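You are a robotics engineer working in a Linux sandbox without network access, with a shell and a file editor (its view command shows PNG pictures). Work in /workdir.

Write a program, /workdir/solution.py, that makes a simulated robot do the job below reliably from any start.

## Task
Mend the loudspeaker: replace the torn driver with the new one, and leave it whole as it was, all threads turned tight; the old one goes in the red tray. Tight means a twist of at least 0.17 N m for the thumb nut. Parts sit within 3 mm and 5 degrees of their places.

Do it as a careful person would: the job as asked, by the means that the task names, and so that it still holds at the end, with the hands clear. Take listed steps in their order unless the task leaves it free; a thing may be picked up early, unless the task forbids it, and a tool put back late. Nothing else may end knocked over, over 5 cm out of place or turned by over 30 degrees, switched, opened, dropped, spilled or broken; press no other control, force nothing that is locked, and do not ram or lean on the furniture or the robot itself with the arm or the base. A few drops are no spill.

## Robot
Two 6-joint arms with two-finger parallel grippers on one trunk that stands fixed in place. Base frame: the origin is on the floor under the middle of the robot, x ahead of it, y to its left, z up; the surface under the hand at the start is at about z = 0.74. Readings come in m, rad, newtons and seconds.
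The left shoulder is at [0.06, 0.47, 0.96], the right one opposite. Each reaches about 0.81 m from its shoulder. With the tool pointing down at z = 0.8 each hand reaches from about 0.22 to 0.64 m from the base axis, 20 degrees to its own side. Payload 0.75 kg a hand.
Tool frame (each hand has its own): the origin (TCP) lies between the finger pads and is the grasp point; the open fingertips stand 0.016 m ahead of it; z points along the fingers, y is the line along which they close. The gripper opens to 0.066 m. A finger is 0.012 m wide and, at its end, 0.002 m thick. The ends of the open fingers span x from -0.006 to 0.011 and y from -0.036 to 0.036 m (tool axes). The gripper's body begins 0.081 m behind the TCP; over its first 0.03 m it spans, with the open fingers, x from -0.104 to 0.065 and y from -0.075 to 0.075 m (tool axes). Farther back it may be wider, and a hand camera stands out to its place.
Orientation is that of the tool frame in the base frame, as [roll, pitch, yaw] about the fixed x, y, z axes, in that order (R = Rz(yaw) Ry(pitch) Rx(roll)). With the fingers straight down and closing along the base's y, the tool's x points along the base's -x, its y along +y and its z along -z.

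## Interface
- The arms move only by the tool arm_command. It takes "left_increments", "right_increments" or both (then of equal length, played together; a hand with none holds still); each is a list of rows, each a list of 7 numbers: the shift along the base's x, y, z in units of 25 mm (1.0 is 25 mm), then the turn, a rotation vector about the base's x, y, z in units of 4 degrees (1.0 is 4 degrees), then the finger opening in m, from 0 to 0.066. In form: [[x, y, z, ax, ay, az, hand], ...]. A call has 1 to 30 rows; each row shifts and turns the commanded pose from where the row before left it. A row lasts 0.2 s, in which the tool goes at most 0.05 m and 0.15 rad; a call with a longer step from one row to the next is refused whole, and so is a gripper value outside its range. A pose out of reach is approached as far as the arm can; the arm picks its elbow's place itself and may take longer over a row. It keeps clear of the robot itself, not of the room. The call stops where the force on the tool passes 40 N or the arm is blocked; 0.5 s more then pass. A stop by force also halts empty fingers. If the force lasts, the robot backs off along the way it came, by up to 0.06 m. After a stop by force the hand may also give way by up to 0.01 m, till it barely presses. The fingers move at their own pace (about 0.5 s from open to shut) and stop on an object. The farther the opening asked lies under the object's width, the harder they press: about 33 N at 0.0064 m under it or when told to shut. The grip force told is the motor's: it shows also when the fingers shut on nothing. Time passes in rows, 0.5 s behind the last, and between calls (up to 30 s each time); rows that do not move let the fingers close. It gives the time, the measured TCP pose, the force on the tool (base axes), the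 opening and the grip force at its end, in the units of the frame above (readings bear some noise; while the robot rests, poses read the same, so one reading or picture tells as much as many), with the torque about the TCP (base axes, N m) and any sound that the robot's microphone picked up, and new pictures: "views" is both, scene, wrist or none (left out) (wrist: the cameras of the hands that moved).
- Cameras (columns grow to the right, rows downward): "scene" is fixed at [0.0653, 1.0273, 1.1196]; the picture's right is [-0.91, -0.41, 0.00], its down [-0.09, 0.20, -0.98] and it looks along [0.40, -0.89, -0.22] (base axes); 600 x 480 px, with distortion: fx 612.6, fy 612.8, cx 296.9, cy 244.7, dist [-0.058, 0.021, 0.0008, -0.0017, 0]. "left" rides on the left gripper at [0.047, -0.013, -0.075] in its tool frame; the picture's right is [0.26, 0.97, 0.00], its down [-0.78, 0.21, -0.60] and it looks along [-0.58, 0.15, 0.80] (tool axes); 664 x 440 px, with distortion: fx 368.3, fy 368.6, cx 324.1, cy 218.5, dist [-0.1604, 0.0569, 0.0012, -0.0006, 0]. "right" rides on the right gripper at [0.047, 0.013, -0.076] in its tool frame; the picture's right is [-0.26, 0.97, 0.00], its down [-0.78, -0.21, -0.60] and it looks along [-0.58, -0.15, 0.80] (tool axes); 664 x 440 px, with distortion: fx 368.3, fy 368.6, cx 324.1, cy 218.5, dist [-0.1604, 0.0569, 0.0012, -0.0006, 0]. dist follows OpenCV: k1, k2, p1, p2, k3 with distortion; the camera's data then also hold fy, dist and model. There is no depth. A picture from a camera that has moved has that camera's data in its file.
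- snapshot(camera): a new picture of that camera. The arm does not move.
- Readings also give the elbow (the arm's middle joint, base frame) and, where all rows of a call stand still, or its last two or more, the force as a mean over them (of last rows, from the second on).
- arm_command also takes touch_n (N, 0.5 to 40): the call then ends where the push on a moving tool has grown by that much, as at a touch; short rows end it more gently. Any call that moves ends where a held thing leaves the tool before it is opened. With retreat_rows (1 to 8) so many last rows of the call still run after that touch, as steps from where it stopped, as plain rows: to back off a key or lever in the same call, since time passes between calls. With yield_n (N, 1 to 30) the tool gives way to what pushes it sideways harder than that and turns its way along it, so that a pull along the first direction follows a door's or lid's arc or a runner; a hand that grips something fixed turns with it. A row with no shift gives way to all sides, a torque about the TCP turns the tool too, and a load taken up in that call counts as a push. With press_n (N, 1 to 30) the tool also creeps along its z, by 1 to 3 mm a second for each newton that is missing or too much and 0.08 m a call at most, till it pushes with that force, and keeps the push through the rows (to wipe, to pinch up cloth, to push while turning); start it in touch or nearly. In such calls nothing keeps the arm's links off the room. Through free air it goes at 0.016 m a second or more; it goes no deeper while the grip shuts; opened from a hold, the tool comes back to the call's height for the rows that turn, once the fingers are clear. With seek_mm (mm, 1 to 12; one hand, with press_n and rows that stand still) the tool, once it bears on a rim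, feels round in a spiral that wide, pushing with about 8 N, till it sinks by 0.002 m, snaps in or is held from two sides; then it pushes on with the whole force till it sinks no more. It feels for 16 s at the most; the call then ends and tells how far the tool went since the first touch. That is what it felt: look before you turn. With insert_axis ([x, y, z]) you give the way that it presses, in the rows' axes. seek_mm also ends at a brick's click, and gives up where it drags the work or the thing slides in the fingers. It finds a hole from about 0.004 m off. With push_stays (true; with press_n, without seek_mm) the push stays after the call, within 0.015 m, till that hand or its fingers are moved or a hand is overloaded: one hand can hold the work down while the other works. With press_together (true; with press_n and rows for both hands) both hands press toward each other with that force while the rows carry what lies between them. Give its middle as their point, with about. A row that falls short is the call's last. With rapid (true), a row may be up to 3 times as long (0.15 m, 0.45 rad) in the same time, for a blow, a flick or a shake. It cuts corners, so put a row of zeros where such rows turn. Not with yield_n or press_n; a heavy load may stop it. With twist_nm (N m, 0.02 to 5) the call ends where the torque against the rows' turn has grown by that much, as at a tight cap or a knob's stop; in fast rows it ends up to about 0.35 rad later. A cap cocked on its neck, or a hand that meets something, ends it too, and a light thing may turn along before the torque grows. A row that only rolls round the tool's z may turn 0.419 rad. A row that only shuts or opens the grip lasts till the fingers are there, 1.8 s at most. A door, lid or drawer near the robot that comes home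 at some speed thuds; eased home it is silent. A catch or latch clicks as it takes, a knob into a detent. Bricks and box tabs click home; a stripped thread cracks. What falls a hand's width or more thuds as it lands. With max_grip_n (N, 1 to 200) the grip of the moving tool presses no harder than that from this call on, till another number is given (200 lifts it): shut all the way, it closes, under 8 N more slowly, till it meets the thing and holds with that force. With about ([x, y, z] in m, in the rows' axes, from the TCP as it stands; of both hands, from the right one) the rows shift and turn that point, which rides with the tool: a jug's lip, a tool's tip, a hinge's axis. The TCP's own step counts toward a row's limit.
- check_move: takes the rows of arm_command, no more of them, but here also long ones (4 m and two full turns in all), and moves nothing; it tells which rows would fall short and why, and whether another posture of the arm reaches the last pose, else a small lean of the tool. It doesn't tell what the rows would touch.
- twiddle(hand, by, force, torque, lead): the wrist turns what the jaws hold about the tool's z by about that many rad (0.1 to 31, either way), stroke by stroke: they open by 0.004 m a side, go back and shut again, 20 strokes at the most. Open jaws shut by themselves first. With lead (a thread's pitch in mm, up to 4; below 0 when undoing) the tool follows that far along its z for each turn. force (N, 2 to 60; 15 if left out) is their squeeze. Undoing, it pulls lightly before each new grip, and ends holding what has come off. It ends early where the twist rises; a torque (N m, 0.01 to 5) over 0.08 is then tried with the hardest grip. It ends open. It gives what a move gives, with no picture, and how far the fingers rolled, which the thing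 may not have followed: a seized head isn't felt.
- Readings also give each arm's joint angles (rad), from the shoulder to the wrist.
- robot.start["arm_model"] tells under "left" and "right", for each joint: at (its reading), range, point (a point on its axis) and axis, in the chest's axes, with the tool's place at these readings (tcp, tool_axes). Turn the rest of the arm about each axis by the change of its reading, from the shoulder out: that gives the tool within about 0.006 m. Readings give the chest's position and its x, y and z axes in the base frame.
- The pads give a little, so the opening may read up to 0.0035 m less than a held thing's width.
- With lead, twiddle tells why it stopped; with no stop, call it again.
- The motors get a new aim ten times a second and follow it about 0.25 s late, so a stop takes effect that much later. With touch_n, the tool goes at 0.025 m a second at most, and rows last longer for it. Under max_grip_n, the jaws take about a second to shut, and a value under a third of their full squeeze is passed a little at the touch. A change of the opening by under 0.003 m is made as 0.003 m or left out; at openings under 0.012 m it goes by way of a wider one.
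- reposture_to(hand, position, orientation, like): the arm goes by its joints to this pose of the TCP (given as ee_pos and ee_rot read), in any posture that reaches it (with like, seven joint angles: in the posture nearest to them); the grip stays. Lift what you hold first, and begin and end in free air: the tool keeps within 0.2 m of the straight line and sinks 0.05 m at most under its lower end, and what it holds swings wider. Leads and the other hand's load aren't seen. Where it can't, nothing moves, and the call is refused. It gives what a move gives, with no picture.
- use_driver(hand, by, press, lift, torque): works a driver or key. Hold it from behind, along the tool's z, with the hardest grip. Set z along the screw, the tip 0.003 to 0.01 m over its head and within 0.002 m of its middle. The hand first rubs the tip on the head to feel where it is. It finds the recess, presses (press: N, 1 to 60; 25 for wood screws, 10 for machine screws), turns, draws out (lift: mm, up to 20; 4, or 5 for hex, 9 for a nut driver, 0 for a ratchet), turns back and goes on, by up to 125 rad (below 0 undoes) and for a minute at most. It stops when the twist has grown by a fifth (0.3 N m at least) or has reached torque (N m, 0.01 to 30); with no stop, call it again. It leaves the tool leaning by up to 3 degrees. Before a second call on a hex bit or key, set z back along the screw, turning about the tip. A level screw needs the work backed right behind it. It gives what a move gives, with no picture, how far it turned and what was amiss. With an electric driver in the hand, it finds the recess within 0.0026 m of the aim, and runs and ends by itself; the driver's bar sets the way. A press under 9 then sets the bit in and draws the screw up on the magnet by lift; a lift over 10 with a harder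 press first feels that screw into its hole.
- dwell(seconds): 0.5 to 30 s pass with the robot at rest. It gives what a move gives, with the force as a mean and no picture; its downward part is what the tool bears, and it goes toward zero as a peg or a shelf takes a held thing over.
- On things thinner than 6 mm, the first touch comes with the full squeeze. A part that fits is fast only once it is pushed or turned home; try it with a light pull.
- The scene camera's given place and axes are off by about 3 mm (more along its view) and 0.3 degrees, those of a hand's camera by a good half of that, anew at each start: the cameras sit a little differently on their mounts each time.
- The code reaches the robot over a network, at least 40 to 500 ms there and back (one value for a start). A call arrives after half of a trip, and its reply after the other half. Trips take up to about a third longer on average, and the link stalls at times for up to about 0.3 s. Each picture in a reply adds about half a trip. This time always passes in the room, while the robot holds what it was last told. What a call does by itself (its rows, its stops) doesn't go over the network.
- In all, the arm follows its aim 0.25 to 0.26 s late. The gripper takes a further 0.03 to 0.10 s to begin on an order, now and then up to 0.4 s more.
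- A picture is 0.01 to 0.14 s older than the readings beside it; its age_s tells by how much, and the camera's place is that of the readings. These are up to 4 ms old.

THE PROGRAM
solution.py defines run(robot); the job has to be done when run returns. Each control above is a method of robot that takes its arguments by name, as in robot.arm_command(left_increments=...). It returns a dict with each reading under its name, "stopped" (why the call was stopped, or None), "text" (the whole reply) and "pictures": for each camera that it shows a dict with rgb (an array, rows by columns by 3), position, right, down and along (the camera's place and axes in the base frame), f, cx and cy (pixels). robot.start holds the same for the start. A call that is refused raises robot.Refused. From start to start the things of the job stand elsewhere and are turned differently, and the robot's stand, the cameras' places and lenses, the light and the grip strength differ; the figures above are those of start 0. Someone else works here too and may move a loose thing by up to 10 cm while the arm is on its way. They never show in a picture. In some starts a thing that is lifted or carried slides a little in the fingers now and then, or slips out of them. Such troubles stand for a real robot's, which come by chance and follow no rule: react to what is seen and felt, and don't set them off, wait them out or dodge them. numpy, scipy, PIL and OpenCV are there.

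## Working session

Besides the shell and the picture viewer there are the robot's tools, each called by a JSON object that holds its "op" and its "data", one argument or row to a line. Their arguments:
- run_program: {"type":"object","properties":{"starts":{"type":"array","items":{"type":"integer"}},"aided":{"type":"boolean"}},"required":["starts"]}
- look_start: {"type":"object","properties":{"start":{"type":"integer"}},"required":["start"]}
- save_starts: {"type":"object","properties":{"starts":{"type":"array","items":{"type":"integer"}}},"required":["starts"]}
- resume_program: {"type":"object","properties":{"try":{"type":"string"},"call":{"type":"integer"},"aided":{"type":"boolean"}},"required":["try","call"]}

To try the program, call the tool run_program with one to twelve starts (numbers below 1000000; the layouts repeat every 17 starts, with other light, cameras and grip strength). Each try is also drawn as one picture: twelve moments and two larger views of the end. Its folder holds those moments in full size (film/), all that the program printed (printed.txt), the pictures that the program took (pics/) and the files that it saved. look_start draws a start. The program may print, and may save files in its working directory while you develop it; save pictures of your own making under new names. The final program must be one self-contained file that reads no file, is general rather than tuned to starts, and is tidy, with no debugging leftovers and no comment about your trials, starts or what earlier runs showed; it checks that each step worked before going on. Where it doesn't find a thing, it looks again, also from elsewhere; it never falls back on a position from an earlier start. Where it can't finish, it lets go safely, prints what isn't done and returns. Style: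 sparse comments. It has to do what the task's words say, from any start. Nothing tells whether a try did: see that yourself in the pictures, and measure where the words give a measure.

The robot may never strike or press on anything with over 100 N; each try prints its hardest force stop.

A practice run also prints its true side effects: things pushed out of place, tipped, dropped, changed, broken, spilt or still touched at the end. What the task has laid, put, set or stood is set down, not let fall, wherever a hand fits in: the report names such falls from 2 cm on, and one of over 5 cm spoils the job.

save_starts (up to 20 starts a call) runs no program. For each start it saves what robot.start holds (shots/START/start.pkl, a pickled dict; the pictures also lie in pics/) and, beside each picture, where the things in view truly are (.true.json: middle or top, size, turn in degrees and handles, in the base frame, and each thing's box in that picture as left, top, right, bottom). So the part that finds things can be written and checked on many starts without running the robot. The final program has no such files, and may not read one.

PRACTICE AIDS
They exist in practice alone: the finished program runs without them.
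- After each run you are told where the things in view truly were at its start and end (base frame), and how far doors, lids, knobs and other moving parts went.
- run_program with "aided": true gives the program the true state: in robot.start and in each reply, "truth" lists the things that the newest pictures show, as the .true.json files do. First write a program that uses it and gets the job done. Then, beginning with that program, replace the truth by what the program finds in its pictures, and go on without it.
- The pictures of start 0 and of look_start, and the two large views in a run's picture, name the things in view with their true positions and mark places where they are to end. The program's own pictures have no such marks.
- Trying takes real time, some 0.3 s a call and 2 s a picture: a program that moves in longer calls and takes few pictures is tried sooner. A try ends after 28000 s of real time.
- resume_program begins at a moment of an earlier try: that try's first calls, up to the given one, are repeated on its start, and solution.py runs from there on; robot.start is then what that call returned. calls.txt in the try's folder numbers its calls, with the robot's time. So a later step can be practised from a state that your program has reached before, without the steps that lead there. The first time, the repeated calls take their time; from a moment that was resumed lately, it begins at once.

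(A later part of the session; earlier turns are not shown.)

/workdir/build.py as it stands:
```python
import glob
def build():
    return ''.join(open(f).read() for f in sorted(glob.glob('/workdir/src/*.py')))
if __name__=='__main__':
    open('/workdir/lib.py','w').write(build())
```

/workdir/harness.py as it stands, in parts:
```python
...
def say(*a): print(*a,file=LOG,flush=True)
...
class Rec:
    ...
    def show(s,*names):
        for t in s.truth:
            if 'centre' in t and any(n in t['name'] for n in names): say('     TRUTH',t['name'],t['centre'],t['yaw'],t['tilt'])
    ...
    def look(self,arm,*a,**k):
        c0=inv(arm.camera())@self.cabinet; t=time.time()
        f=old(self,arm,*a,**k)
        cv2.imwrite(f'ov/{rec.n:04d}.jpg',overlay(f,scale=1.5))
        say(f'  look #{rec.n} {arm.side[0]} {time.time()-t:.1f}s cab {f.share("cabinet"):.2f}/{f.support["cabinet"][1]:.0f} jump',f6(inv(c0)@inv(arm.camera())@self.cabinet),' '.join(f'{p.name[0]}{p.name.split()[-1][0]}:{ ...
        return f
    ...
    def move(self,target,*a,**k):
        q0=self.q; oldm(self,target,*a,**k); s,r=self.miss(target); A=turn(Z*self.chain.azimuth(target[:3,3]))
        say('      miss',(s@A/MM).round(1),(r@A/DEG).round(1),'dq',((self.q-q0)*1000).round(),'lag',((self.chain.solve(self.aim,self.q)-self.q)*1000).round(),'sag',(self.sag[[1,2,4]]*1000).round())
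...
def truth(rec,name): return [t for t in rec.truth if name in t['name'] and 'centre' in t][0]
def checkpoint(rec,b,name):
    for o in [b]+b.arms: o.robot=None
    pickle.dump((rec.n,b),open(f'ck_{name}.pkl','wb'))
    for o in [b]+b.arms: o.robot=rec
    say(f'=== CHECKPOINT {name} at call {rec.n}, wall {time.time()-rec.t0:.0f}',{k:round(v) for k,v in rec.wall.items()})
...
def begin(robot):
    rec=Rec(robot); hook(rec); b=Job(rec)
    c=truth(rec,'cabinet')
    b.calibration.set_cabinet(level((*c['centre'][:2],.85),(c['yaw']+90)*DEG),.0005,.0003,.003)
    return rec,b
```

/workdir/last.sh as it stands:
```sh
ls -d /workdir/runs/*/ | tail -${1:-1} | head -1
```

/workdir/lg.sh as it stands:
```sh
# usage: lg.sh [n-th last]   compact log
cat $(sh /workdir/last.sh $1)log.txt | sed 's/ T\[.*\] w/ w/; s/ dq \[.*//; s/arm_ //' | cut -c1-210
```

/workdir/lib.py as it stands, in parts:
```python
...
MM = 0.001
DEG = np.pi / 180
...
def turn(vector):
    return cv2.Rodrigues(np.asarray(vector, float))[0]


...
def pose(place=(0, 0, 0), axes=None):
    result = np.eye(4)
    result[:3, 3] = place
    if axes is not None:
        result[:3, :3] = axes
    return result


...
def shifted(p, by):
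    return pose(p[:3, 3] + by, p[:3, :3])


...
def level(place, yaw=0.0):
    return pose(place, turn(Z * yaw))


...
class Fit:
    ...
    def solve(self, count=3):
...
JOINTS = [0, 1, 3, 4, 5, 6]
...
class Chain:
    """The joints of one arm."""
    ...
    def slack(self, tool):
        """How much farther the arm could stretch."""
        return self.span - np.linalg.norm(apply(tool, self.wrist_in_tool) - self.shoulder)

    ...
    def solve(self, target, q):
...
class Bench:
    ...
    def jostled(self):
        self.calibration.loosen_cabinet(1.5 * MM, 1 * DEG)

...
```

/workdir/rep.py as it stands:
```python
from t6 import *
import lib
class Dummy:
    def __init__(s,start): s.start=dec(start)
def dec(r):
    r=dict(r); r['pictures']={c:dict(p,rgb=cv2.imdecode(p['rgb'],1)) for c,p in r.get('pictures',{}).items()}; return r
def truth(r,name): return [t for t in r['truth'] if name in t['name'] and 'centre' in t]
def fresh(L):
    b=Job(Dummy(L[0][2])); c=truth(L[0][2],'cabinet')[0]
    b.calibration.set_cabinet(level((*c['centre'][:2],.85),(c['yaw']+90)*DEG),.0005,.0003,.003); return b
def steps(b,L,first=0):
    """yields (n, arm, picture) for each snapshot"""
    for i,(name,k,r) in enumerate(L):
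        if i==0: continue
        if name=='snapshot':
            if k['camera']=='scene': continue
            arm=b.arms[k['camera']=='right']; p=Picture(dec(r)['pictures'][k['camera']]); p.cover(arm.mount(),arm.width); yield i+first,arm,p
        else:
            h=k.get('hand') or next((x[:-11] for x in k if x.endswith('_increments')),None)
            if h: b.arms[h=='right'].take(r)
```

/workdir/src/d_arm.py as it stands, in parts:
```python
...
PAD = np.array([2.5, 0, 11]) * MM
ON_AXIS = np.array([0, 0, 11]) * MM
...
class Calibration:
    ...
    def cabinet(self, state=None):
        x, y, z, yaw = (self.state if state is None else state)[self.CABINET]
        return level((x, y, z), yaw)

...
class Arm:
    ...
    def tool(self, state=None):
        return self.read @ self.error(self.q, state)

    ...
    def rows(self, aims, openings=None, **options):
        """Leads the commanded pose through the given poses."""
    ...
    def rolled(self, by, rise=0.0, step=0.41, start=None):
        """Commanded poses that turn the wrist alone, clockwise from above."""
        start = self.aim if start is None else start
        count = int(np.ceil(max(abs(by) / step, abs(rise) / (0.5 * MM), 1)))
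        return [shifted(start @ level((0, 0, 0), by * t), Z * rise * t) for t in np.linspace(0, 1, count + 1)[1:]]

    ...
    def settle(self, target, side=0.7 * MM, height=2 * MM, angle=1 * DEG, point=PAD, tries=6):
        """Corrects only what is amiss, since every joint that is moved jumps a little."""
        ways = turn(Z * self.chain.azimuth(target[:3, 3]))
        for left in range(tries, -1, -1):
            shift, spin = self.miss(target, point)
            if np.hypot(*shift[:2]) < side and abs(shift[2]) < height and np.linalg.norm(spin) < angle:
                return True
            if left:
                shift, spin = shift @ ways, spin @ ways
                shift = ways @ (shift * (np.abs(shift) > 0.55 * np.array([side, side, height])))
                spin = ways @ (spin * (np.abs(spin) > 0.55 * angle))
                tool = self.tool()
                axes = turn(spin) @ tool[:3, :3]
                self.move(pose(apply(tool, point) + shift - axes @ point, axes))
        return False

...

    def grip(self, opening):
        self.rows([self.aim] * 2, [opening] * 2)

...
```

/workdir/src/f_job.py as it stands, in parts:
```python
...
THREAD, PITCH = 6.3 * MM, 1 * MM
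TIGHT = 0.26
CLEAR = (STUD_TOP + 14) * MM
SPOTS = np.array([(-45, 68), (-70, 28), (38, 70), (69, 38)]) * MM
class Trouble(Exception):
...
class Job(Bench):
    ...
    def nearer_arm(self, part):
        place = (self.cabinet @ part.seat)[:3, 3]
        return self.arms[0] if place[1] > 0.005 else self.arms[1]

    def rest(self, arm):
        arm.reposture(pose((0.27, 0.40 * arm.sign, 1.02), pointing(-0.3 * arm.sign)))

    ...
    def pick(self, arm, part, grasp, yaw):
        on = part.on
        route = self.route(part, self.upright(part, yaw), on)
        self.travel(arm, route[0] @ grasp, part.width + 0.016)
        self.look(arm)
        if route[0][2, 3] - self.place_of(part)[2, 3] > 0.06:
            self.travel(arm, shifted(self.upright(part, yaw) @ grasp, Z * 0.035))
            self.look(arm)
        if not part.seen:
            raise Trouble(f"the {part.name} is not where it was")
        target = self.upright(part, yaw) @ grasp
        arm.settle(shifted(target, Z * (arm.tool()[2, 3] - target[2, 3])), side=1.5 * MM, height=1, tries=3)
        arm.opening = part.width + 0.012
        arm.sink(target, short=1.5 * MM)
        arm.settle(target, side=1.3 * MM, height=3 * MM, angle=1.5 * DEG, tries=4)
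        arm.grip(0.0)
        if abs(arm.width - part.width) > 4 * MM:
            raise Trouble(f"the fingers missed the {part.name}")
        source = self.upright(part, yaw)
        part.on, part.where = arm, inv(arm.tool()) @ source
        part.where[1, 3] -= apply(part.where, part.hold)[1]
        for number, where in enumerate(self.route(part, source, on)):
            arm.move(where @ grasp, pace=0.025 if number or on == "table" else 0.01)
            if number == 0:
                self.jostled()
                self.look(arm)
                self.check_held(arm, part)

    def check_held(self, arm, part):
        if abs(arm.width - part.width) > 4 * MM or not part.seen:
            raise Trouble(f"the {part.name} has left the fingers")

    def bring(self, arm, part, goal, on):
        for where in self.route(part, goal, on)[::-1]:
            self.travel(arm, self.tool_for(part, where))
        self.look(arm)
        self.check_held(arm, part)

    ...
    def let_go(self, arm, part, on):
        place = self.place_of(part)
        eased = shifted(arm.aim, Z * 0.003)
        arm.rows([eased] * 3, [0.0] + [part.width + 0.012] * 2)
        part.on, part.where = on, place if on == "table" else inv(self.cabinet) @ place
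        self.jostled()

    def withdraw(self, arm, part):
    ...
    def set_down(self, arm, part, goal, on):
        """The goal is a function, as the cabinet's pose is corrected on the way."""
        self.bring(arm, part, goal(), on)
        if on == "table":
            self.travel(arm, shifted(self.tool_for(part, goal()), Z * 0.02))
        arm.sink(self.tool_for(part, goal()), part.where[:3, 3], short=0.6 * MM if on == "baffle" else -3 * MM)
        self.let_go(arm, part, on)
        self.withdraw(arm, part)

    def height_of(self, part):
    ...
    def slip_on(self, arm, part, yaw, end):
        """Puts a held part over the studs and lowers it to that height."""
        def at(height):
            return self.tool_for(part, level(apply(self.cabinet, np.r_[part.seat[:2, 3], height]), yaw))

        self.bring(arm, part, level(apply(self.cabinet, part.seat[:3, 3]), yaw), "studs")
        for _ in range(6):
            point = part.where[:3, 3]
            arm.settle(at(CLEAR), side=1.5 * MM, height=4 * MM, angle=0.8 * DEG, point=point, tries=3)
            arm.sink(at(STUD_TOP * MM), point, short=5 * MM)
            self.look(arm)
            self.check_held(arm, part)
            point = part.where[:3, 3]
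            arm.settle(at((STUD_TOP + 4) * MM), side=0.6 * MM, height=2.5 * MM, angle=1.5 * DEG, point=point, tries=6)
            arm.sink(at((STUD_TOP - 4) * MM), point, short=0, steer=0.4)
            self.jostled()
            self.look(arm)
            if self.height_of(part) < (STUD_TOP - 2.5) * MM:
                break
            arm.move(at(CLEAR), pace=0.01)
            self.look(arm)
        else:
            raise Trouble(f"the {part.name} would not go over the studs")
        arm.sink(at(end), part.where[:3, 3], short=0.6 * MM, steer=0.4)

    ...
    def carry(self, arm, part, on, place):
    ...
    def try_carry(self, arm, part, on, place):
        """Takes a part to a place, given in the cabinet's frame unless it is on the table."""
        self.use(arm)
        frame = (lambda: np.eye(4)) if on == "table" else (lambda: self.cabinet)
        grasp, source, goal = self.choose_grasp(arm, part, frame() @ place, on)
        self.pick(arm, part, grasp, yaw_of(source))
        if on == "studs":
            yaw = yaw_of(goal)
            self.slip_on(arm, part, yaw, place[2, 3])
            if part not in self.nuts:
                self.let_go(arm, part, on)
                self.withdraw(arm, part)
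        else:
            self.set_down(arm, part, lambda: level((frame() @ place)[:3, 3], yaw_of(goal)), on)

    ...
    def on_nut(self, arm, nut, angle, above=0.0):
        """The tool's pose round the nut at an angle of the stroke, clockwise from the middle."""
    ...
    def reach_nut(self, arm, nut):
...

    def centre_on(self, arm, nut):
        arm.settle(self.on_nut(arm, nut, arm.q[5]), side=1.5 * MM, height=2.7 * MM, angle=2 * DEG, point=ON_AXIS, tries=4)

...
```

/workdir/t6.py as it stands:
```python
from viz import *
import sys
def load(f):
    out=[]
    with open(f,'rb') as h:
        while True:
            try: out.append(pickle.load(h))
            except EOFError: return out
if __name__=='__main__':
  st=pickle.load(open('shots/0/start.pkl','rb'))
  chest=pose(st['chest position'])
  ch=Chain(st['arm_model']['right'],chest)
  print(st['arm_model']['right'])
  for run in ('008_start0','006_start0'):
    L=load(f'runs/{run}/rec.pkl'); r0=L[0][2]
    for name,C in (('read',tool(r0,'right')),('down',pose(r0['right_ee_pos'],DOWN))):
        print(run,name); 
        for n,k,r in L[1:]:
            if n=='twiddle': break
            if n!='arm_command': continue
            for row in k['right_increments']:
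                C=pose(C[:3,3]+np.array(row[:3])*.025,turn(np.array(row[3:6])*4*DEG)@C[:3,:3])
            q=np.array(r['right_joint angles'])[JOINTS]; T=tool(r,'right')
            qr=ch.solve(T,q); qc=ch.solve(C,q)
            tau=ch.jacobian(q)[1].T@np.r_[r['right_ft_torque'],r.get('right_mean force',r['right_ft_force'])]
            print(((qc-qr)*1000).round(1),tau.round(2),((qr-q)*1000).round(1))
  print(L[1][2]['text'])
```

```bash
cd /workdir; python3 - <<'E'
def sub(f,a,b,n=1):
    s=open(f).read(); assert a in s,(f,a); open(f,'w').write(s.replace(a,b,n))
s=open('src/f_job.py').read()
i=s.index('    def centre_on')
s=s[:i]+'''    def centre_on(self, arm, nut, point=ON_AXIS):
        target = self.on_nut(arm, nut, arm.q[5]) @ pose(ON_AXIS - point)
        arm.settle(target, side=1.5 * MM, height=2.7 * MM, angle=2 * DEG, point=point, tries=4)

    def wind_to(self, arm, angle):
        if abs(angle - arm.q[5]) > 0.15:
            arm.rows(arm.rolled(angle - arm.q[5]))

    def stroke(self, arm, nut, way, **options):
        """Grips, turns, opens and turns back. Tells whether it was stopped on the way."""
        self.wind_to(arm, -2.85 * way)
        self.centre_on(arm, nut)
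        there = arm.rolled(5.7 * way)
        back = arm.rolled(-5.7 * way, start=there[-1])
        arm.rows([arm.aim] + there + there[-1:] + back,
                 [nut.width - 4 * MM] * (1 + len(there)) + [AROUND_NUT] * (1 + len(back)), **options)
        stopped = bool(arm.stopped)
        turns = (arm.q[5] * way + 2.85) / (2 * np.pi) if stopped else 0.87
        nut.where[2, 3] = np.clip(nut.where[2, 3] - way * turns * PITCH, nut.seat[2, 3], nut.seat[2, 3] + THREAD)
        self.jostled()
        if stopped:
            arm.grip(AROUND_NUT)
        return stopped

    def turns_from_seat(self, nut):
        return (nut.where[2, 3] - nut.seat[2, 3]) / PITCH

    def watch(self, arm, nut):
        self.look(arm)
        if not nut.seen:
            raise Trouble(f"the {nut.name} is not on its stud")

    def undo(self, arm, nut):
        self.reach_nut(arm, nut)
        for count in range(20):
            self.stroke(arm, nut, -1)
            if count % 2 == 0 or self.turns_from_seat(nut) > 5.5:
                self.watch(arm, nut)
            if self.turns_from_seat(nut) > THREAD / PITCH - 0.6:
                self.stroke(arm, nut, -1)
                return self.wind_to(arm, 0)
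        raise Trouble(f"the {nut.name} would not come off")

    def tighten(self, arm, nut):
        """Turns slowly with the hardest grip. Tells whether the full twist was reached."""
        self.wind_to(arm, -0.5)
        self.watch(arm, nut)
        self.centre_on(arm, nut, (ON_AXIS + PAD) / 2)
        arm.grip(0.0)
        twists = [0.0]
        while np.mean(twists[-2:]) < TIGHT and len(twists) < 16 and arm.holds(nut):
            arm.rows(arm.rolled(0.14 if twists[-1] < 0.13 else 0.06 if twists[-1] < TIGHT else 0.01))
            twists.append(-arm.torque @ arm.read[:3, 2])
        arm.grip(AROUND_NUT)
        self.jostled()
        return np.mean(twists[-2:]) >= TIGHT

    def do_up(self, arm, nut):
        for count in range(20):
            stopped = self.stroke(arm, nut, 1, twist_nm=0.12)
            if count % 2 == 0 or stopped:
                self.watch(arm, nut)
            left = self.turns_from_seat(nut)
            if (left < 0.6 and stopped or left < 0.1) and self.tighten(arm, nut):
                return arm.move(shifted(arm.tool(), Z * 0.04), pace=0.012)
        raise Trouble(f"the {nut.name} would not turn tight")
'''
s=s.replace('CLEAR = (STUD','AROUND_NUT = 36 * MM\nCLEAR = (STUD')
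s=s.replace("if abs(arm.width - part.width) > 4 * MM:","if not arm.holds(part):").replace("if abs(arm.width - part.width) > 4 * MM or not","if not arm.holds(part) or not")
s=s.replace('''        self.look(arm)
        if not nut.seen:
            raise Trouble(f"the {nut.name} is not on its stud")
        arm.move''','''        self.watch(arm, nut)
        arm.move''')
s=s.replace('''            if part not in self.nuts:
                self.let_go(arm, part, on)
                self.withdraw(arm, part)''','''            self.let_go(arm, part, on)
            if part not in self.nuts:
                self.withdraw(arm, part)''')
s=s.replace('''side=0.6 * MM, height=2.5 * MM, angle=1.5 * DEG, point=point, tries=6)''','''side=0.7 * MM, height=2.5 * MM, angle=angle, point=point, tries=6)''')
s=s.replace('''height=4 * MM, angle=0.8 * DEG, point=point, tries=3)''','''height=4 * MM, angle=angle, point=point, tries=3)''')
s=s.replace('''        self.bring(arm, part, level(apply''','''        angle = np.array([1.5, 1.5, 5] if part.round else [1, 1, 0.4]) * DEG
        self.bring(arm, part, level(apply''')
open('src/f_job.py','w').write(s)
sub('src/d_arm.py','np.linalg.norm(spin) < angle:','np.linalg.norm(spin / angle) < 1:')
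sub('src/d_arm.py','''    def grip(self, opening):''','''    def holds(self, part):
        return abs(self.width - part.width) < 4 * MM

    def grip(self, opening):''')
E
python3 build.py; cat > seq.py <<'E'
from harness import *
def steps(rec,b):
    L,R=b.arms; arm={p:b.nearer_arm(p) for p in b.nuts+b.sleeves}
    one=arm[b.nuts[0]] is arm[b.nuts[1]]
    def spot(p):
        a=arm[p]; k=(p in b.sleeves)
        if one: k=2*k+(np.sign(p.seat[1,3])!=a.sign)
        return pose([*(SPOTS[int(k)]*[1,a.sign]),0])
    def real(name): rec.snapshot(camera='scene'); return truth(rec,name)
    garm=L if b.cabinet[1,3]>.02 else R
    def guard_off():
        c=b.cabinet[:3,3]; b.carry(garm,b.guard,'table',pose((min(c[0]-.04,.45),c[1]+(.55 if garm is L else -.47),.74)))
    def torn():
        b.carry(L,b.torn,'table',pose((*real('red tray')['centre'][:2],.745+.048)))
    def new():
        t=real('new driver'); b.new.on,b.new.where='table',level((*t['centre'][:2],.788),(t['yaw']+90)*DEG)
        if b.new not in b.parts: b.parts.append(b.new)
        b.carry(R,b.new,'studs',b.new.seat)
    S=[]
    for i,n in enumerate(b.nuts): S+=[(f'undo{i}',lambda n=n:b.undo(arm[n],n)),(f'park{i}',lambda n=n:b.carry(arm[n],n,'baffle',spot(n)))]
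    S+=[('guard_off',guard_off)]+[(f'sleeve_off{i}',lambda n=n:b.carry(arm[n],n,'baffle',spot(n))) for i,n in enumerate(b.sleeves)]
    S+=[('torn',torn),('new',new)]+[(f'sleeve_on{i}',lambda n=n:b.carry(arm[n],n,'studs',n.seat)) for i,n in list(enumerate(b.sleeves))[::-1]]
    S+=[('guard_on',lambda:b.carry(garm,b.guard,'studs',b.guard.seat))]
    for i,n in list(enumerate(b.nuts))[::-1]: S+=[(f'nut_on{i}',lambda n=n:b.carry(arm[n],n,'studs',shifted(n.seat,Z*THREAD))),(f'tight{i}',lambda n=n:b.do_up(arm[n],n))]
    return S+[('end',lambda:[b.rest(a) for a in b.arms])]
def go(rec,b,after=None,until=None):
    S=steps(rec,b); names=[s[0] for s in S]
    for name,f in S[names.index(after)+1 if after else 0:names.index(until)+1 if until else None]:
        say('=====',name)
        try: f()
        except Trouble as t: say('TROUBLE',t); print('TROUBLE in',name,t); rec.show('nut','cab','sleeve','guard','driver'); return
        rec.show('cab',{'und':'nut','par':'nut','gua':'guard','sle':'sleeve','tor':'torn','new':'new'}.get(name[:3],'nut')); checkpoint(rec,b,name)
E
cat > solution.py <<'E'
import sys; sys.path.insert(0,'/workdir')
from seq import *
def run(robot):
    go(*begin(robot))
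E
```

```text
(no output)
```

{"op": "run_program", "data": {
  "starts": [1,8],
  "aided": true
}}

```text
start 1: the program ran to its end; ended at 183 s after 133 calls; force stops 0; side effects: mo guard is still touched; mo nut1 is still touched; picture: runs/019_start1/film.png
truly, at the start (base frame, m): new driver middle [0.432, -0.281, 0.774], turned -102.0 degrees; spacer sleeve middle [0.46, 0.017, 0.865], turned -90.0 degrees; spacer sleeve middle [0.46, -0.117, 0.865], turned -90.0 degrees; speaker guard middle [0.46, -0.05, 0.885], turned -90.0 degrees; thumb nut middle [0.46, 0.017, 0.888], turned -90.0 degrees; thumb nut middle [0.46, -0.117, 0.888], turned -90.0 degrees; torn driver middle [0.46, -0.05, 0.836], turned -90.0 degrees; red tray top [0.409, 0.248, 0.745], turned -99.0 degrees; loudspeaker cabinet middle [0.46, -0.05, 0.816], turned -90.0 degrees; red tray middle [0.409, 0.248, 0.754], turned -99.0 degrees
truly, at the end (base frame, m): new driver middle [0.432, -0.281, 0.774], turned -102.0 degrees; spacer sleeve middle [0.4, 0.023, 0.865], turned -65.0 degrees; spacer sleeve middle [0.457, -0.098, 0.865], turned -64.0 degrees; speaker guard middle [0.429, -0.038, 0.885], turned -64.0 degrees; thumb nut middle [0.4, 0.023, 0.889], turned 139.0 degrees; thumb nut middle [0.457, -0.098, 0.888], turned -64.0 degrees; torn driver middle [0.429, -0.038, 0.836], turned -65.0 degrees; red tray top [0.409, 0.248, 0.745], turned -99.0 degrees; loudspeaker cabinet middle [0.429, -0.038, 0.816], turned -65.0 degrees; red tray middle [0.409, 0.248, 0.754], turned -99.0 degrees; valve tray middle [0.425, 0.145, 0.579], turned -90.0 degrees; fittings tray middle [0.425, -0.15, 0.578], turned -90.0 degrees; loudspeaker leaflet middle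 [0.714, 0.333, 0.873], turned -92.0 degrees
TROUBLE in undo0 the left nut is not on its stud

start 8: the program ran to its end; ended at 19 s after 14 calls; force stops 0; side effects: none; picture: runs/019_start8/film.png
truly, at the start (base frame, m): new driver middle [0.511, -0.33, 0.774], turned -94.0 degrees; spacer sleeve middle [0.51, -0.033, 0.865], turned -90.0 degrees; spacer sleeve middle [0.51, -0.167, 0.865], turned -90.0 degrees; speaker guard middle [0.51, -0.1, 0.885], turned -90.0 degrees; thumb nut middle [0.51, -0.033, 0.888], turned -90.0 degrees; thumb nut middle [0.51, -0.167, 0.888], turned -90.0 degrees; torn driver middle [0.51, -0.1, 0.836], turned -90.0 degrees; red tray top [0.471, 0.215, 0.745], turned -73.0 degrees; loudspeaker cabinet middle [0.51, -0.1, 0.816], turned -90.0 degrees; red tray middle [0.471, 0.215, 0.754], turned -73.0 degrees
truly, at the end (base frame, m): new driver middle [0.511, -0.33, 0.774], turned -94.0 degrees; spacer sleeve middle [0.514, -0.019, 0.865], turned -102.0 degrees; spacer sleeve middle [0.486, -0.15, 0.865], turned -102.0 degrees; speaker guard middle [0.5, -0.084, 0.885], turned -102.0 degrees; thumb nut middle [0.514, -0.019, 0.888], turned -102.0 degrees; thumb nut middle [0.486, -0.15, 0.888], turned -102.0 degrees; torn driver middle [0.5, -0.084, 0.836], turned -102.0 degrees; red tray top [0.471, 0.215, 0.745], turned -73.0 degrees; loudspeaker cabinet middle [0.5, -0.084, 0.816], turned -102.0 degrees; red tray middle [0.471, 0.215, 0.754], turned -73.0 degrees; valve tray middle [0.475, 0.095, 0.579], turned -90.0 degrees; fittings tray middle [0.475, -0.2, 0.578], turned -90.0 degrees
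TROUBLE in undo0 the left nut is not on its stud
```

```bash
cd /workdir; for k in 2 1; do grep "====\|CHECK\|TROUBLE\|grasp\|stopped\|TRUTH" $(sh last.sh $k)log.txt | cut -c1-200; done
```

```text
===== undo0
  #22 t46 arm_ l n30 d[0. 0. 0.] r0  -> [447.4  11.7 904.9] F[-3.   3.1 -1.1] T[-0.04, -0.01, 0.02] w20.0 g0 stopped in row 13 (left hand): the held thing left the tool; the commanded pose is now the 
TROUBLE the left nut is not on its stud
     TRUTH new driver [0.432, -0.281, 0.774] -102.0 0
     TRUTH spacer sleeve [0.4, 0.023, 0.865] -65.0 1
     TRUTH spacer sleeve [0.457, -0.098, 0.865] -64.0 1
     TRUTH speaker guard [0.429, -0.038, 0.885] -64.0 0
     TRUTH thumb nut [0.4, 0.023, 0.889] 139.0 0
     TRUTH thumb nut [0.457, -0.098, 0.888] -64.0 0
     TRUTH torn driver [0.429, -0.038, 0.836] -65.0 0
     TRUTH loudspeaker cabinet [0.429, -0.038, 0.816] -65.0 0
===== undo0
  #12 t18 arm_ r n30 d[0. 0. 0.] r0  -> [514.7 -38.  899.6] F[-2.4 -2.9 -0.4] T[0.06, -0.05, 0.02] w20.6 g0 stopped in row 4 (right hand): the held thing left the tool; the commanded pose is now the m
TROUBLE the left nut is not on its stud
     TRUTH new driver [0.511, -0.33, 0.774] -94.0 0
     TRUTH spacer sleeve [0.514, -0.019, 0.865] -102.0 0
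     TRUTH spacer sleeve [0.486, -0.15, 0.865] -102.0 0
     TRUTH speaker guard [0.5, -0.084, 0.885] -102.0 0
     TRUTH thumb nut [0.514, -0.019, 0.888] -102.0 0
     TRUTH thumb nut [0.486, -0.15, 0.888] -102.0 0
     TRUTH torn driver [0.5, -0.084, 0.836] -102.0 0
     TRUTH loudspeaker cabinet [0.5, -0.084, 0.816] -102.0 0
```

```bash
cd /workdir; sh lg.sh 2 | head -50; echo; sh lg.sh 1 | head -40
```

```text
===== undo0
  #1 t2 repo r n1 d[0 0 0] r0  -> [ 269.7 -399.4 1025.4] F[1.9 0.5 0.9] w66.0 g0
  #2 t3 repo l n1 d[0 0 0] r0  -> [ 271.6   97.7 1084.9] F[-1.6  3.  -2.1] w66.0 g0
  #3 t5 l n8 d[ 178.   -66.7 -133.4] r49  -> [448.7  32.8 950.6] F[-4.7  5.1 -0.8] w40.0 g0
      miss [-2.1 -2.   1.3] [-0.   0.5 -0.5]
  look #4 l 2.2s cab 0.73/301 jump [-2.95  2.88  0.96 |  -4.57  -3.77   4.39] ln:0.74/118 ls:0.45/19 gg:0.73/534 td:0.76/312
  #5 t7 l n2 d[  6.3  -7.6 -30. ] r4  -> [453.   24.5 920.2] F[-4.1  4.8 -0.4] w40.0 g0
      miss [1.1 0.3 1.5] [-0.1 -0.3  0.4]
  look #6 l 1.6s cab 0.65/288 jump [-0.02  0.14 -0.02 |  -0.99   0.63  -0.39] ln:0.68/146 ls:0.59/21 gg:0.71/594 td:0.73/359
  #7 t9 l n3 d[  5.9  -5.9 -17.5] r1  -> [458.6  19.2 903.3] F[-3.1  4.8 -0.3] w40.0 g0
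      miss [-0.  -0.2  0.2] [0.1 0.  0.2]
  #8 t11 l n7 d[0. 0. 0.] r164  -> [457.5  16.3 897.2] F[ 2.3 -4.8  0.9] w40.2 g0
  #9 t18 l n30 d[0.7 1.5 5.6] r200  -> [458.1  21.6 898.3] F[ 4.4 -4.4  2. ] w40.0 g0
  #10 t22 l n20 d[0.4 1.  3.5] r127  -> [458.4  24.4 901.8] F[-1.7  2.2 -1.7] w40.0 g0
      miss [ 4.4 -3.7  1.8] [-0.1 -0.9  0. ]
  #11 t24 l n2 d[-4.2 -2.4 -9.5] r2  -> [456.9  23.1 903.6] F[-5.4  5.3 -1.7] w40.0 g0
      miss [ 4.7 -1.7  0. ] [ 0.  -0.6 -0.2]
  #12 t24 l n2 d[-0.4 -2.1 10.8] r2  -> [456.5  21.4 897.8] F[ 5.8 -5.9 -0.5] w40.0 g0
      miss [ 3.5 -0.2  5.8] [ 0.1 -1.  -0.4]
  #13 t26 l n2 d[ 0.6 -0.6 -9.5] r2  -> [456.3  19.9 905.4] F[-5.3  4.4 -1. ] w40.0 g0
      miss [ 2.7  1.1 -1.8] [-0.1 -0.1  0.1]
  #14 t27 l n30 d[0. 0. 0.] r0  -> [457.2  20.2 905.3] F[ 1.1 -1.7  8.3] w24.1 g16 left hand out of reach, approached as far as the arm can: row 2 (row 2: joint 6 at its end (1 is at the shoulder); short by 0.0
  look #15 l 1.9s cab 0.78/181 jump [-0.54  0.25  0.15 |  -0.43  -0.19   0.03] ln:0.69/161 gg:0.70/824 td:0.76/399
  #16 t28 l n1 d[0. 0. 0.] r12  -> [456.8  20.1 905.3] F[-3.6  3.4 -0.9] w36.1 g0 left hand out of reach, approached as far as the arm can: row 1 (row 1: joint 6 at its end (1 is at the shoulder); short by 0.00
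  #17 t35 l n30 d[1.1 1.2 5.1] r214  -> [455.1  21.3 894.5] F[-1.1  0.7 -0.9] w36.1 g0
  #18 t39 l n20 d[0.7 0.8 3.2] r136  -> [456.5  22.1 899.5] F[-0.1  1.2 -1.5] w36.1 g0
      miss [ 3.4 -1.   4.2] [ 0.5 -0.8 -0.6]
  #19 t40 l n2 d[  0.5  -0.6 -10.3] r2  -> [457.8  21.3 904.8] F[-4.1  6.2 -1.3] w36.1 g0
      miss [ 2.1 -0.5 -1.1] [-0.2 -0.2  0.2]
  #20 t42 l n2 d[-1.2 -0.7 -4. ] r1  -> [457.   20.6 900.6] F[-4.2  5.3 -0.4] w36.1 g0
      miss [ 2.4 -0.1  4.3] [ 0.1 -0.7 -0.1]
  #21 t42 l n2 d[ 0.1 -0.1 11.3] r2  -> [457.2  20.6 898.5] F[ 5.7 -6.   2.2] w36.1 g0
      miss [ 1.9 -0.2  5.2] [-0.  -0.8 -0.2]
  #22 t46 l n30 d[0. 0. 0.] r0  -> [447.4  11.7 904.9] F[-3.   3.1 -1.1] w20.0 g0 stopped in row 13 (left hand): the held thing left the tool; the commanded pose is now the measured one
  #23 t48 l n2 d[0. 0. 0.] r0  -> [447.5  11.7 905. ] F[-2.5  2.9 -0.8] w35.9 g0
  #24 t49 l n3 d[0. 0. 0.] r65  -> [445.1  12.8 905. ] F[-7.2  7.5 -3. ] w36.1 g1
  #25 t52 l n11 d[14.2  6.5 -2.8] r67  -> [460.1  17.6 905.7] F[-4.8  5.8 -0.9] w35.9 g0
      miss [-2.4 -0.4 -0.8] [ 0.2  0.4 -0.1]
  #26 t53 l n2 d[-1.5  1.6  5.1] r1  -> [458.4  20.  894.6] F[ 6.  -6.8  0.4] w35.9 g0
      miss [ 0.4 -0.4  9.1] [-0.1 -0.7  0.1]
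  #27 t54 l n2 d[ -1.6   1.7 -12.2] r2  -> [457.4  21.1 900.6] F[-4.   3.3  0.2] w35.9 g0
      miss [ 1.7 -0.   3.2] [ 0.  -0.5  0.1]
  #28 t55 l n2 d[ 0.6 -0.7  1.6] r0  -> [458.4  20.7 901.1] F[-5.3  4.1 -2.4] w35.9 g0
      miss [ 1.5 -0.5  2.8] [ 0.  -0.7 -0.1]
  #29 t58 l n30 d[0. 0. 0.] r0  -> [460.9  19.  900.6] F[ 4.5 -4.   1.6] w23.5 g15 left hand out of reach, approached as far as the arm can: row 11 (row 11: joint 6 at its end (1 is at the shoulder); short by 0
  look #30 l 2.3s cab 0.77/170 jump [-0.19 -0.01 -0.88 |   0.34   1.36  -0.05] ln:0.66/174 gg:0.68/813 td:0.77/402
  #31 t60 l n1 d[0. 0. 0.] r12  -> [459.9  20.2 898.5] F[ 4.3 -4.2  6. ] w35.5 g0 left hand out of reach, approached as far as the arm can: row 1 (row 1: joint 6 at its end (1 is at the shoulder); short by 0.00
  #32 t67 l n30 d[ 0.7 -0.   9.6] r111  -> [471.5  32.8 896.9] F[ 3.2 -1.  -4.6] w36.1 g2
  #33 t70 l n12 d[ 0.2 -0.   3.5] r41  -> [459.8  23.9 900.1] F[ 3.4 -3.9 -0.2] w35.5 g0
      miss [ 7.1 -1.2  4.7] [-16.2   0.  160.4]

===== undo0
  #1 t3 repo l n1 d[0 0 0] r0  -> [ 269.2  399.2 1025.1] F[ 2.7 -0.4  1.5] w66.0 g0
  #2 t4 repo r n1 d[0 0 0] r0  -> [ 350.2 -227.9 1087.7] F[-1.1 -1.2 -1.6] w66.0 g0
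  #3 t6 r n9 d[ 145.3  182.6 -137.8] r46  -> [496.5 -47.9 951.7] F[-2.7 -2.  -0.8] w40.1 g0
      miss [-2.4  1.3  0. ] [0.2 0.2 0.1]
  look #4 r 2.2s cab 0.80/137 jump [-1.63 -2.93 -1.57 |   3.65   1.21  -0.22] ln:0.67/109 ls:0.77/9 gg:0.71/907 td:0.74/371
  #5 t8 r n3 d[  6.9  12.9 -36.1] r3  -> [500.3 -34.5 914.7] F[-4.6 -5.  -0.5] w40.1 g0
      miss [ 1.5 -1.7  3.7] [-0.1 -0.5 -0.5]
  look #6 r 1.5s cab 0.79/80 jump [-0.10 -0.17 -0.03 |  -0.00   0.26  -0.02] ln:0.70/139 ls:0.60/17 gg:0.69/904 td:0.74/345
  #7 t10 r n3 d[  7.8   6.  -14. ] r1  -> [508.7 -30.2 900.9] F[-4.  -5.  -0.5] w40.1 g0
      miss [-0.2  1.7 -0.6] [0.3 0.1 0.6]
  #8 t12 r n7 d[0. 0. 0.] r160  -> [513.5 -36.4 897.7] F[-7.5 -9.6 -1.5] w40.1 g0
  #9 t13 r n2 d[-7.7  5.2 -0.8] r2  -> [500.6 -21.6 900.3] F[0.1 1.2 1. ] w40.1 g0
      miss [ -0.3 -10.4  -0.1] [-0.2 -0.2 -0.5]
  #10 t14 r n2 d[ 7.3 -7.4  2. ] r0  -> [509.1 -30.3 901. ] F[-5.1 -4.  -1.6] w40.1 g0
      miss [ 0.   1.7 -0.7] [0.1 0.  0.2]
  #11 t15 r n2 d[-1.8  1.9  0.1] r0  -> [508.1 -29.4 901.8] F[ 0.  -0.5  0.1] w40.1 g0
      miss [ 0.1  0.4 -0.8] [ 0.  -0.  -0.1]
  #12 t18 r n30 d[0. 0. 0.] r0  -> [514.7 -38.  899.6] F[-2.4 -2.9 -0.4] w20.6 g0 stopped in row 4 (right hand): the held thing left the tool; the commanded pose is now the measured one
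  #13 t19 r n2 d[0. 0. 0.] r0  -> [514.9 -38.4 899.8] F[-2.9 -3.2 -1. ] w35.5 g0
  look #14 r 1.7s cab 0.14/449 jump [ 0.00  0.00 -0.00 |   0.00   0.00   0.00] ln:0.15/176 rn:0.11/46 rs:0.05/9 gg:0.25/885 td:0.24/382
TROUBLE the left nut is not on its stud
     TRUTH new driver [0.511, -0.33, 0.774] -94.0 0
     TRUTH spacer sleeve [0.514, -0.019, 0.865] -102.0 0
     TRUTH spacer sleeve [0.486, -0.15, 0.865] -102.0 0
     TRUTH speaker guard [0.5, -0.084, 0.885] -102.0 0
     TRUTH thumb nut [0.514, -0.019, 0.888] -102.0 0
     TRUTH thumb nut [0.486, -0.15, 0.888] -102.0 0
     TRUTH torn driver [0.5, -0.084, 0.836] -102.0 0
     TRUTH loudspeaker cabinet [0.5, -0.084, 0.816] -102.0 0
```

View /workdir/runs/019_start1/film.png

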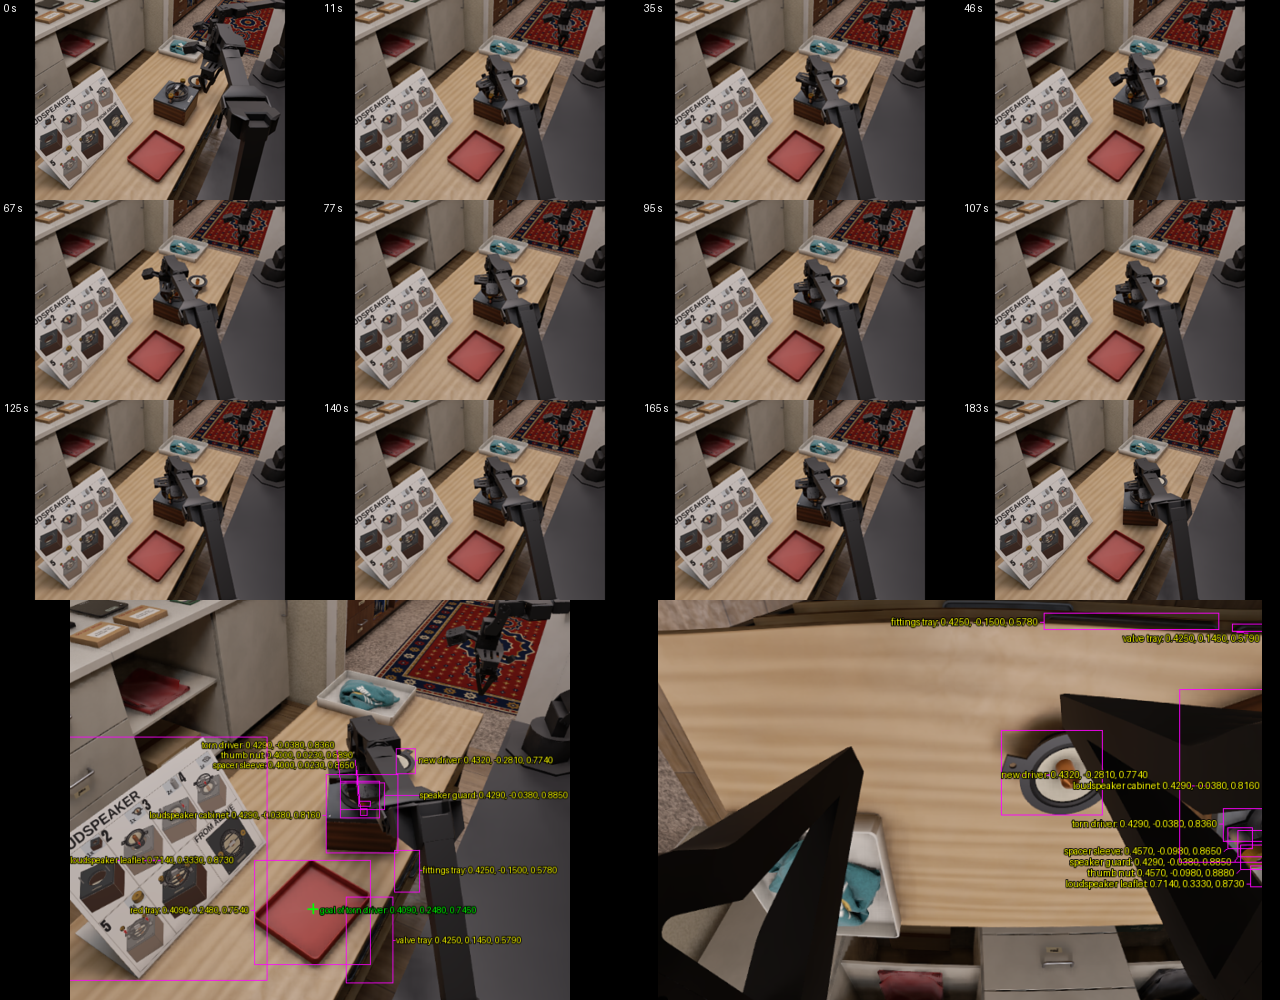

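```bash
cd /workdir; cat > t9.py <<'E'
from rep import *
import sys
L=load(f'runs/{sys.argv[1]}/rec.pkl'); h=sys.argv[2]; st=L[0][2]
ch=Chain(st['arm_model'][h],pose(st['chest position']))
print(np.array(st['arm_model'][h]['axis']).round(2), st['arm_model'][h]['range'])
C=None
for i,(n,k,r) in enumerate(L[:int(sys.argv[3])]):
    if n=='reposture_to' and k['hand']==h: C=pose(k['position'],Rotation.from_euler('xyz',k['orientation']).as_matrix())
    elif n=='arm_command' and h+'_increments' in k:
        for row in k[h+'_increments']: C=pose(C[:3,3]+np.array(row[:3])*.025,turn(np.array(row[3:6])*4*DEG)@C[:3,:3])
    else: continue
    q=np.array(r[h+'_joint angles'])[JOINTS]; T=tool(r,h); qr=ch.solve(T,q); qc=ch.solve(C,q)
    print(i,q,'cmd-read',((qc-q)*1000).round(0),'model',((qr-q)*1000).round(0),'slack',round(ch.slack(C)*1000,1),r['stopped'] or '')
E
python3 t9.py 019_start8 right 14; python3 t9.py 019_start1 left 15; python3 t9.py 013_start0 right 14 | tail -9; head -20 runs/019_start8/log.txt | grep -o "dq.*"
```

```text
[[ 0.    0.    1.  ]
 [-0.64  0.77  0.  ]
 [ 0.    0.    0.  ]
 [-0.64  0.77  0.  ]
 [ 0.76  0.64  0.1 ]
 [-0.64  0.77  0.  ]
 [-0.01 -0.01 -1.  ]] [[-3.05433, 3.05433], [-1.81514, 1.22173], [0.0, 0.0], [0.03491, 3.10669], [-3.05433, 3.05433], [-1.8326, 2.19911], [-3.05433, 3.05433]]
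2 [0.695 0.077 1.384 0.    1.693 0.693] cmd-read [ -0. -17. -17.   1.   2.  -1.] model [-0. -1.  2.  1. -1. -0.] slack 100.9 
3 [ 0.77   0.841  0.628 -0.003  1.443  0.   ] cmd-read [  3. -18.   5.   2. -11.  -3.] model [-0.  1. -2. -1.  2. -0.] slack 14.4 
5 [ 0.799  0.906  0.63  -0.061  1.37   0.038] cmd-read [  2. -12.  -7.  -7.  -7.  10.] model [ 0.  2. -3. -0.  2.  0.] slack 13.7 
7 [ 0.798  0.956  0.583 -0.073  1.356  0.056] cmd-read [  3.  -7. -16.  -1.  -5.   1.] model [ 0.  3. -6. -1.  4.  0.] slack 10.4 
8 [ 0.787  0.963  0.578 -0.077  1.363  2.831] cmd-read [ 14. -16.  -7.   3. -15.  21.] model [ 0.  2. -2. -0.  1. -0.] slack 10.5 
9 [ 0.815  0.983  0.532 -0.065  1.393  2.885] cmd-read [ -3. -20.   7.   2. -11.   5.] model [-1.  1. -4.  1.  2. -1.] slack 8.8 
10 [ 0.794  0.981  0.531 -0.063  1.396  2.868] cmd-read [  0. -22.  10.   5. -15.  -4.] model [ 0.  1. -1.  1. -1. -0.] slack 8.9 
11 [ 0.796  0.983  0.527 -0.063  1.398  2.868] cmd-read [  3. -24.  13.   3. -17.   5.] model [ 1. -1.  1.  1. -1. -0.] slack 8.9 
12 [ 0.78   0.974  0.548 -0.068  1.388  1.895] cmd-read [ 19. -15.  -8.   8.  -7. 978.] model [ 1. -1.  3.  1. -3.  1.] slack 8.9 stopped in row 4 (right hand): the held thing left the tool; the commanded pose is now the measured one
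13 [ 0.78   0.974  0.548 -0.07   1.388  1.904] cmd-read [ 19. -15.  -8.  10.  -7. 969.] model [ 1.  1. -1.  1.  1.  0.] slack 8.9 
[[ 0.    0.   -1.  ]
 [ 0.87  0.49  0.  ]
 [ 0.    0.    0.  ]
 [ 0.87  0.49  0.  ]
 [-0.49  0.86 -0.15]
 [ 0.87  0.49 -0.  ]
 [ 0.01 -0.01  1.  ]] [[-3.05433, 3.05433], [-1.81514, 1.22173], [0.0, 0.0], [0.03491, 3.10669], [-3.05433, 3.05433], [-1.8326, 2.19911], [-3.05433, 3.05433]]
2 [1.054 0.26  1.141 0.002 1.752 1.049] cmd-read [ -1. -13. -10.  -0.  -0.  -2.] model [-1.  1.  1. -1. -1. -0.] slack 64.9 
3 [0.845 0.822 0.654 0.    1.536 0.003] cmd-read [  0.  -6. -19.  -1.   7.  -6.] model [-1. -0.  2. -1. -3.  1.] slack 14.5 
5 [ 0.826  0.916  0.576  0.068  1.545 -0.005] cmd-read [ -5.  -9. -14.   5.   3.  -2.] model [-2. -1.  4.  1. -2.  0.] slack 10.0 
7 [ 0.822  0.967  0.536  0.073  1.531 -0.003] cmd-read [ -3.  -9. -13.   3.  -2.   5.] model [-0.  0.  1.  1. -1. -1.] slack 8.0 
8 [ 0.826  0.972  0.548  0.079  1.51  -2.843] cmd-read [ -7. -14. -25.  -3.  17.  -9.] model [-1.  0. -0.  0.  0. -1.] slack 8.1 
9 [0.822 0.962 0.562 0.072 1.52  0.634] cmd-read [ -3. -10. -46.  -1.  19.   3.] model [-1. -1.  4. -3. -3. -1.] slack 7.7 
10 [0.819 0.958 0.559 0.068 1.532 2.838] cmd-read [ -1.  -5. -57.  -1.  19.   9.] model [-1.  1. -3.  1.  2.  0.] slack 7.2 
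11 [0.822 0.979 0.511 0.068 1.569 2.847] cmd-read [  4.  26. -82.  -1.  35.   6.] model [-1.  1. -2.  0.  1. -1.] slack 4.2 
12 [0.824 0.969 0.552 0.068 1.531 2.854] cmd-read [  5. -21. -45.  -2.  16.   2.] model [-0.  2. -5.  1.  3.  1.] slack 7.4 
13 [0.827 0.988 0.487 0.066 1.578 2.855] cmd-read [  2.  36. -98.   1.  42.   1.] model [-1.  2. -3.  0.  1.  1.] slack 2.9 
14 [0.826 0.991 0.482 0.065 1.58  3.053] cmd-read [   3.   33.  -93.    2.   40. -197.] model [-0.  2. -3. -1.  0. -0.] slack 2.9 
2 [0.895 0.229 1.386 0.003 1.541 0.89 ] cmd-read [  2. -22. -17.   0.   4.   1.] model [ 1. -2.  0.  0.  1.  1.] slack 101.3 
3 [0.855 0.578 1.082 0.002 1.475 0.003] cmd-read [ -1.   0. -27.  -3.   7.  -6.] model [ 1. -1. -0. -0.  1.  0.] slack 55.1 
5 [0.845 0.656 1.045 0.023 1.449 0.007] cmd-read [ -2.  -3. -22.   2.   0.   5.] model [ 1. -0.  2. -2. -0.  1.] slack 51.1 
7 [0.845 0.7   1.028 0.023 1.421 0.009] cmd-read [ -0.  -5. -16.   4.  -1.   5.] model [ 1. -2.  4. -2. -1.  1.] slack 49.8 
8 [0.845 0.705 1.021 0.03  1.419 2.85 ] cmd-read [ -0. -10.  -8.  -3.  -1.   5.] model [ 0. -0. -1. -1.  1. -2.] slack 49.9 
9 [0.845 0.7   1.038 0.024 1.414 2.852] cmd-read [ -3. -40.   2.   3.  -7.  -2.] model [ 1. -0. -1. -0.  2. -0.] slack 53.2 
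10 [0.843 0.691 1.047 0.026 1.407 2.841] cmd-read [ -1. -31.  -7.   1.  -0.   9.] model [ 0.  0. -0.  1. -0.  0.] slack 53.2 
12 [0.845 0.689 1.049 0.024 1.407 2.841] cmd-read [ -3. -29.  -9.   3.  -0.   9.] model [-1. -1.  0. -0. -1.  1.] slack 53.2 
13 [0.845 0.686 1.049 0.026 1.407 2.841] cmd-read [ -3. -26.  -9.   1.  -0.   9.] model [-1. -0. -0.  0. -0. -0.] slack 53.2 
dq [  75.  767. -761.   -5. -246. -693.] lag [  3. -19.   7.   3. -12.  -3.] sag [-24.  -1.  -3.]
dq [ 29.  65.   2. -58. -72.  38.] lag [  2. -14.  -4.  -7. -10.  10.] sag [-25.  -1.  -4.]
dq [ -1.  51. -51. -12. -13.  18.] lag [  2. -10. -10.  -1.  -9.   1.] sag [-25.  -2.  -4.]
dq [ 27.  20. -48.  13.  32.  53.] lag [ -2. -21.  11.   1. -13.   6.] sag [-28.   5.  -9.]
dq [-20.  -2.   1.   2.  -0. -16.] lag [ -0. -23.  11.   4. -14.  -4.] sag [-28.   5.  -9.]
dq [ 2. -0. -2. -0.  2.  0.] lag [  2. -23.  13.   2. -16.   5.] sag [-28.   5.  -9.]
```

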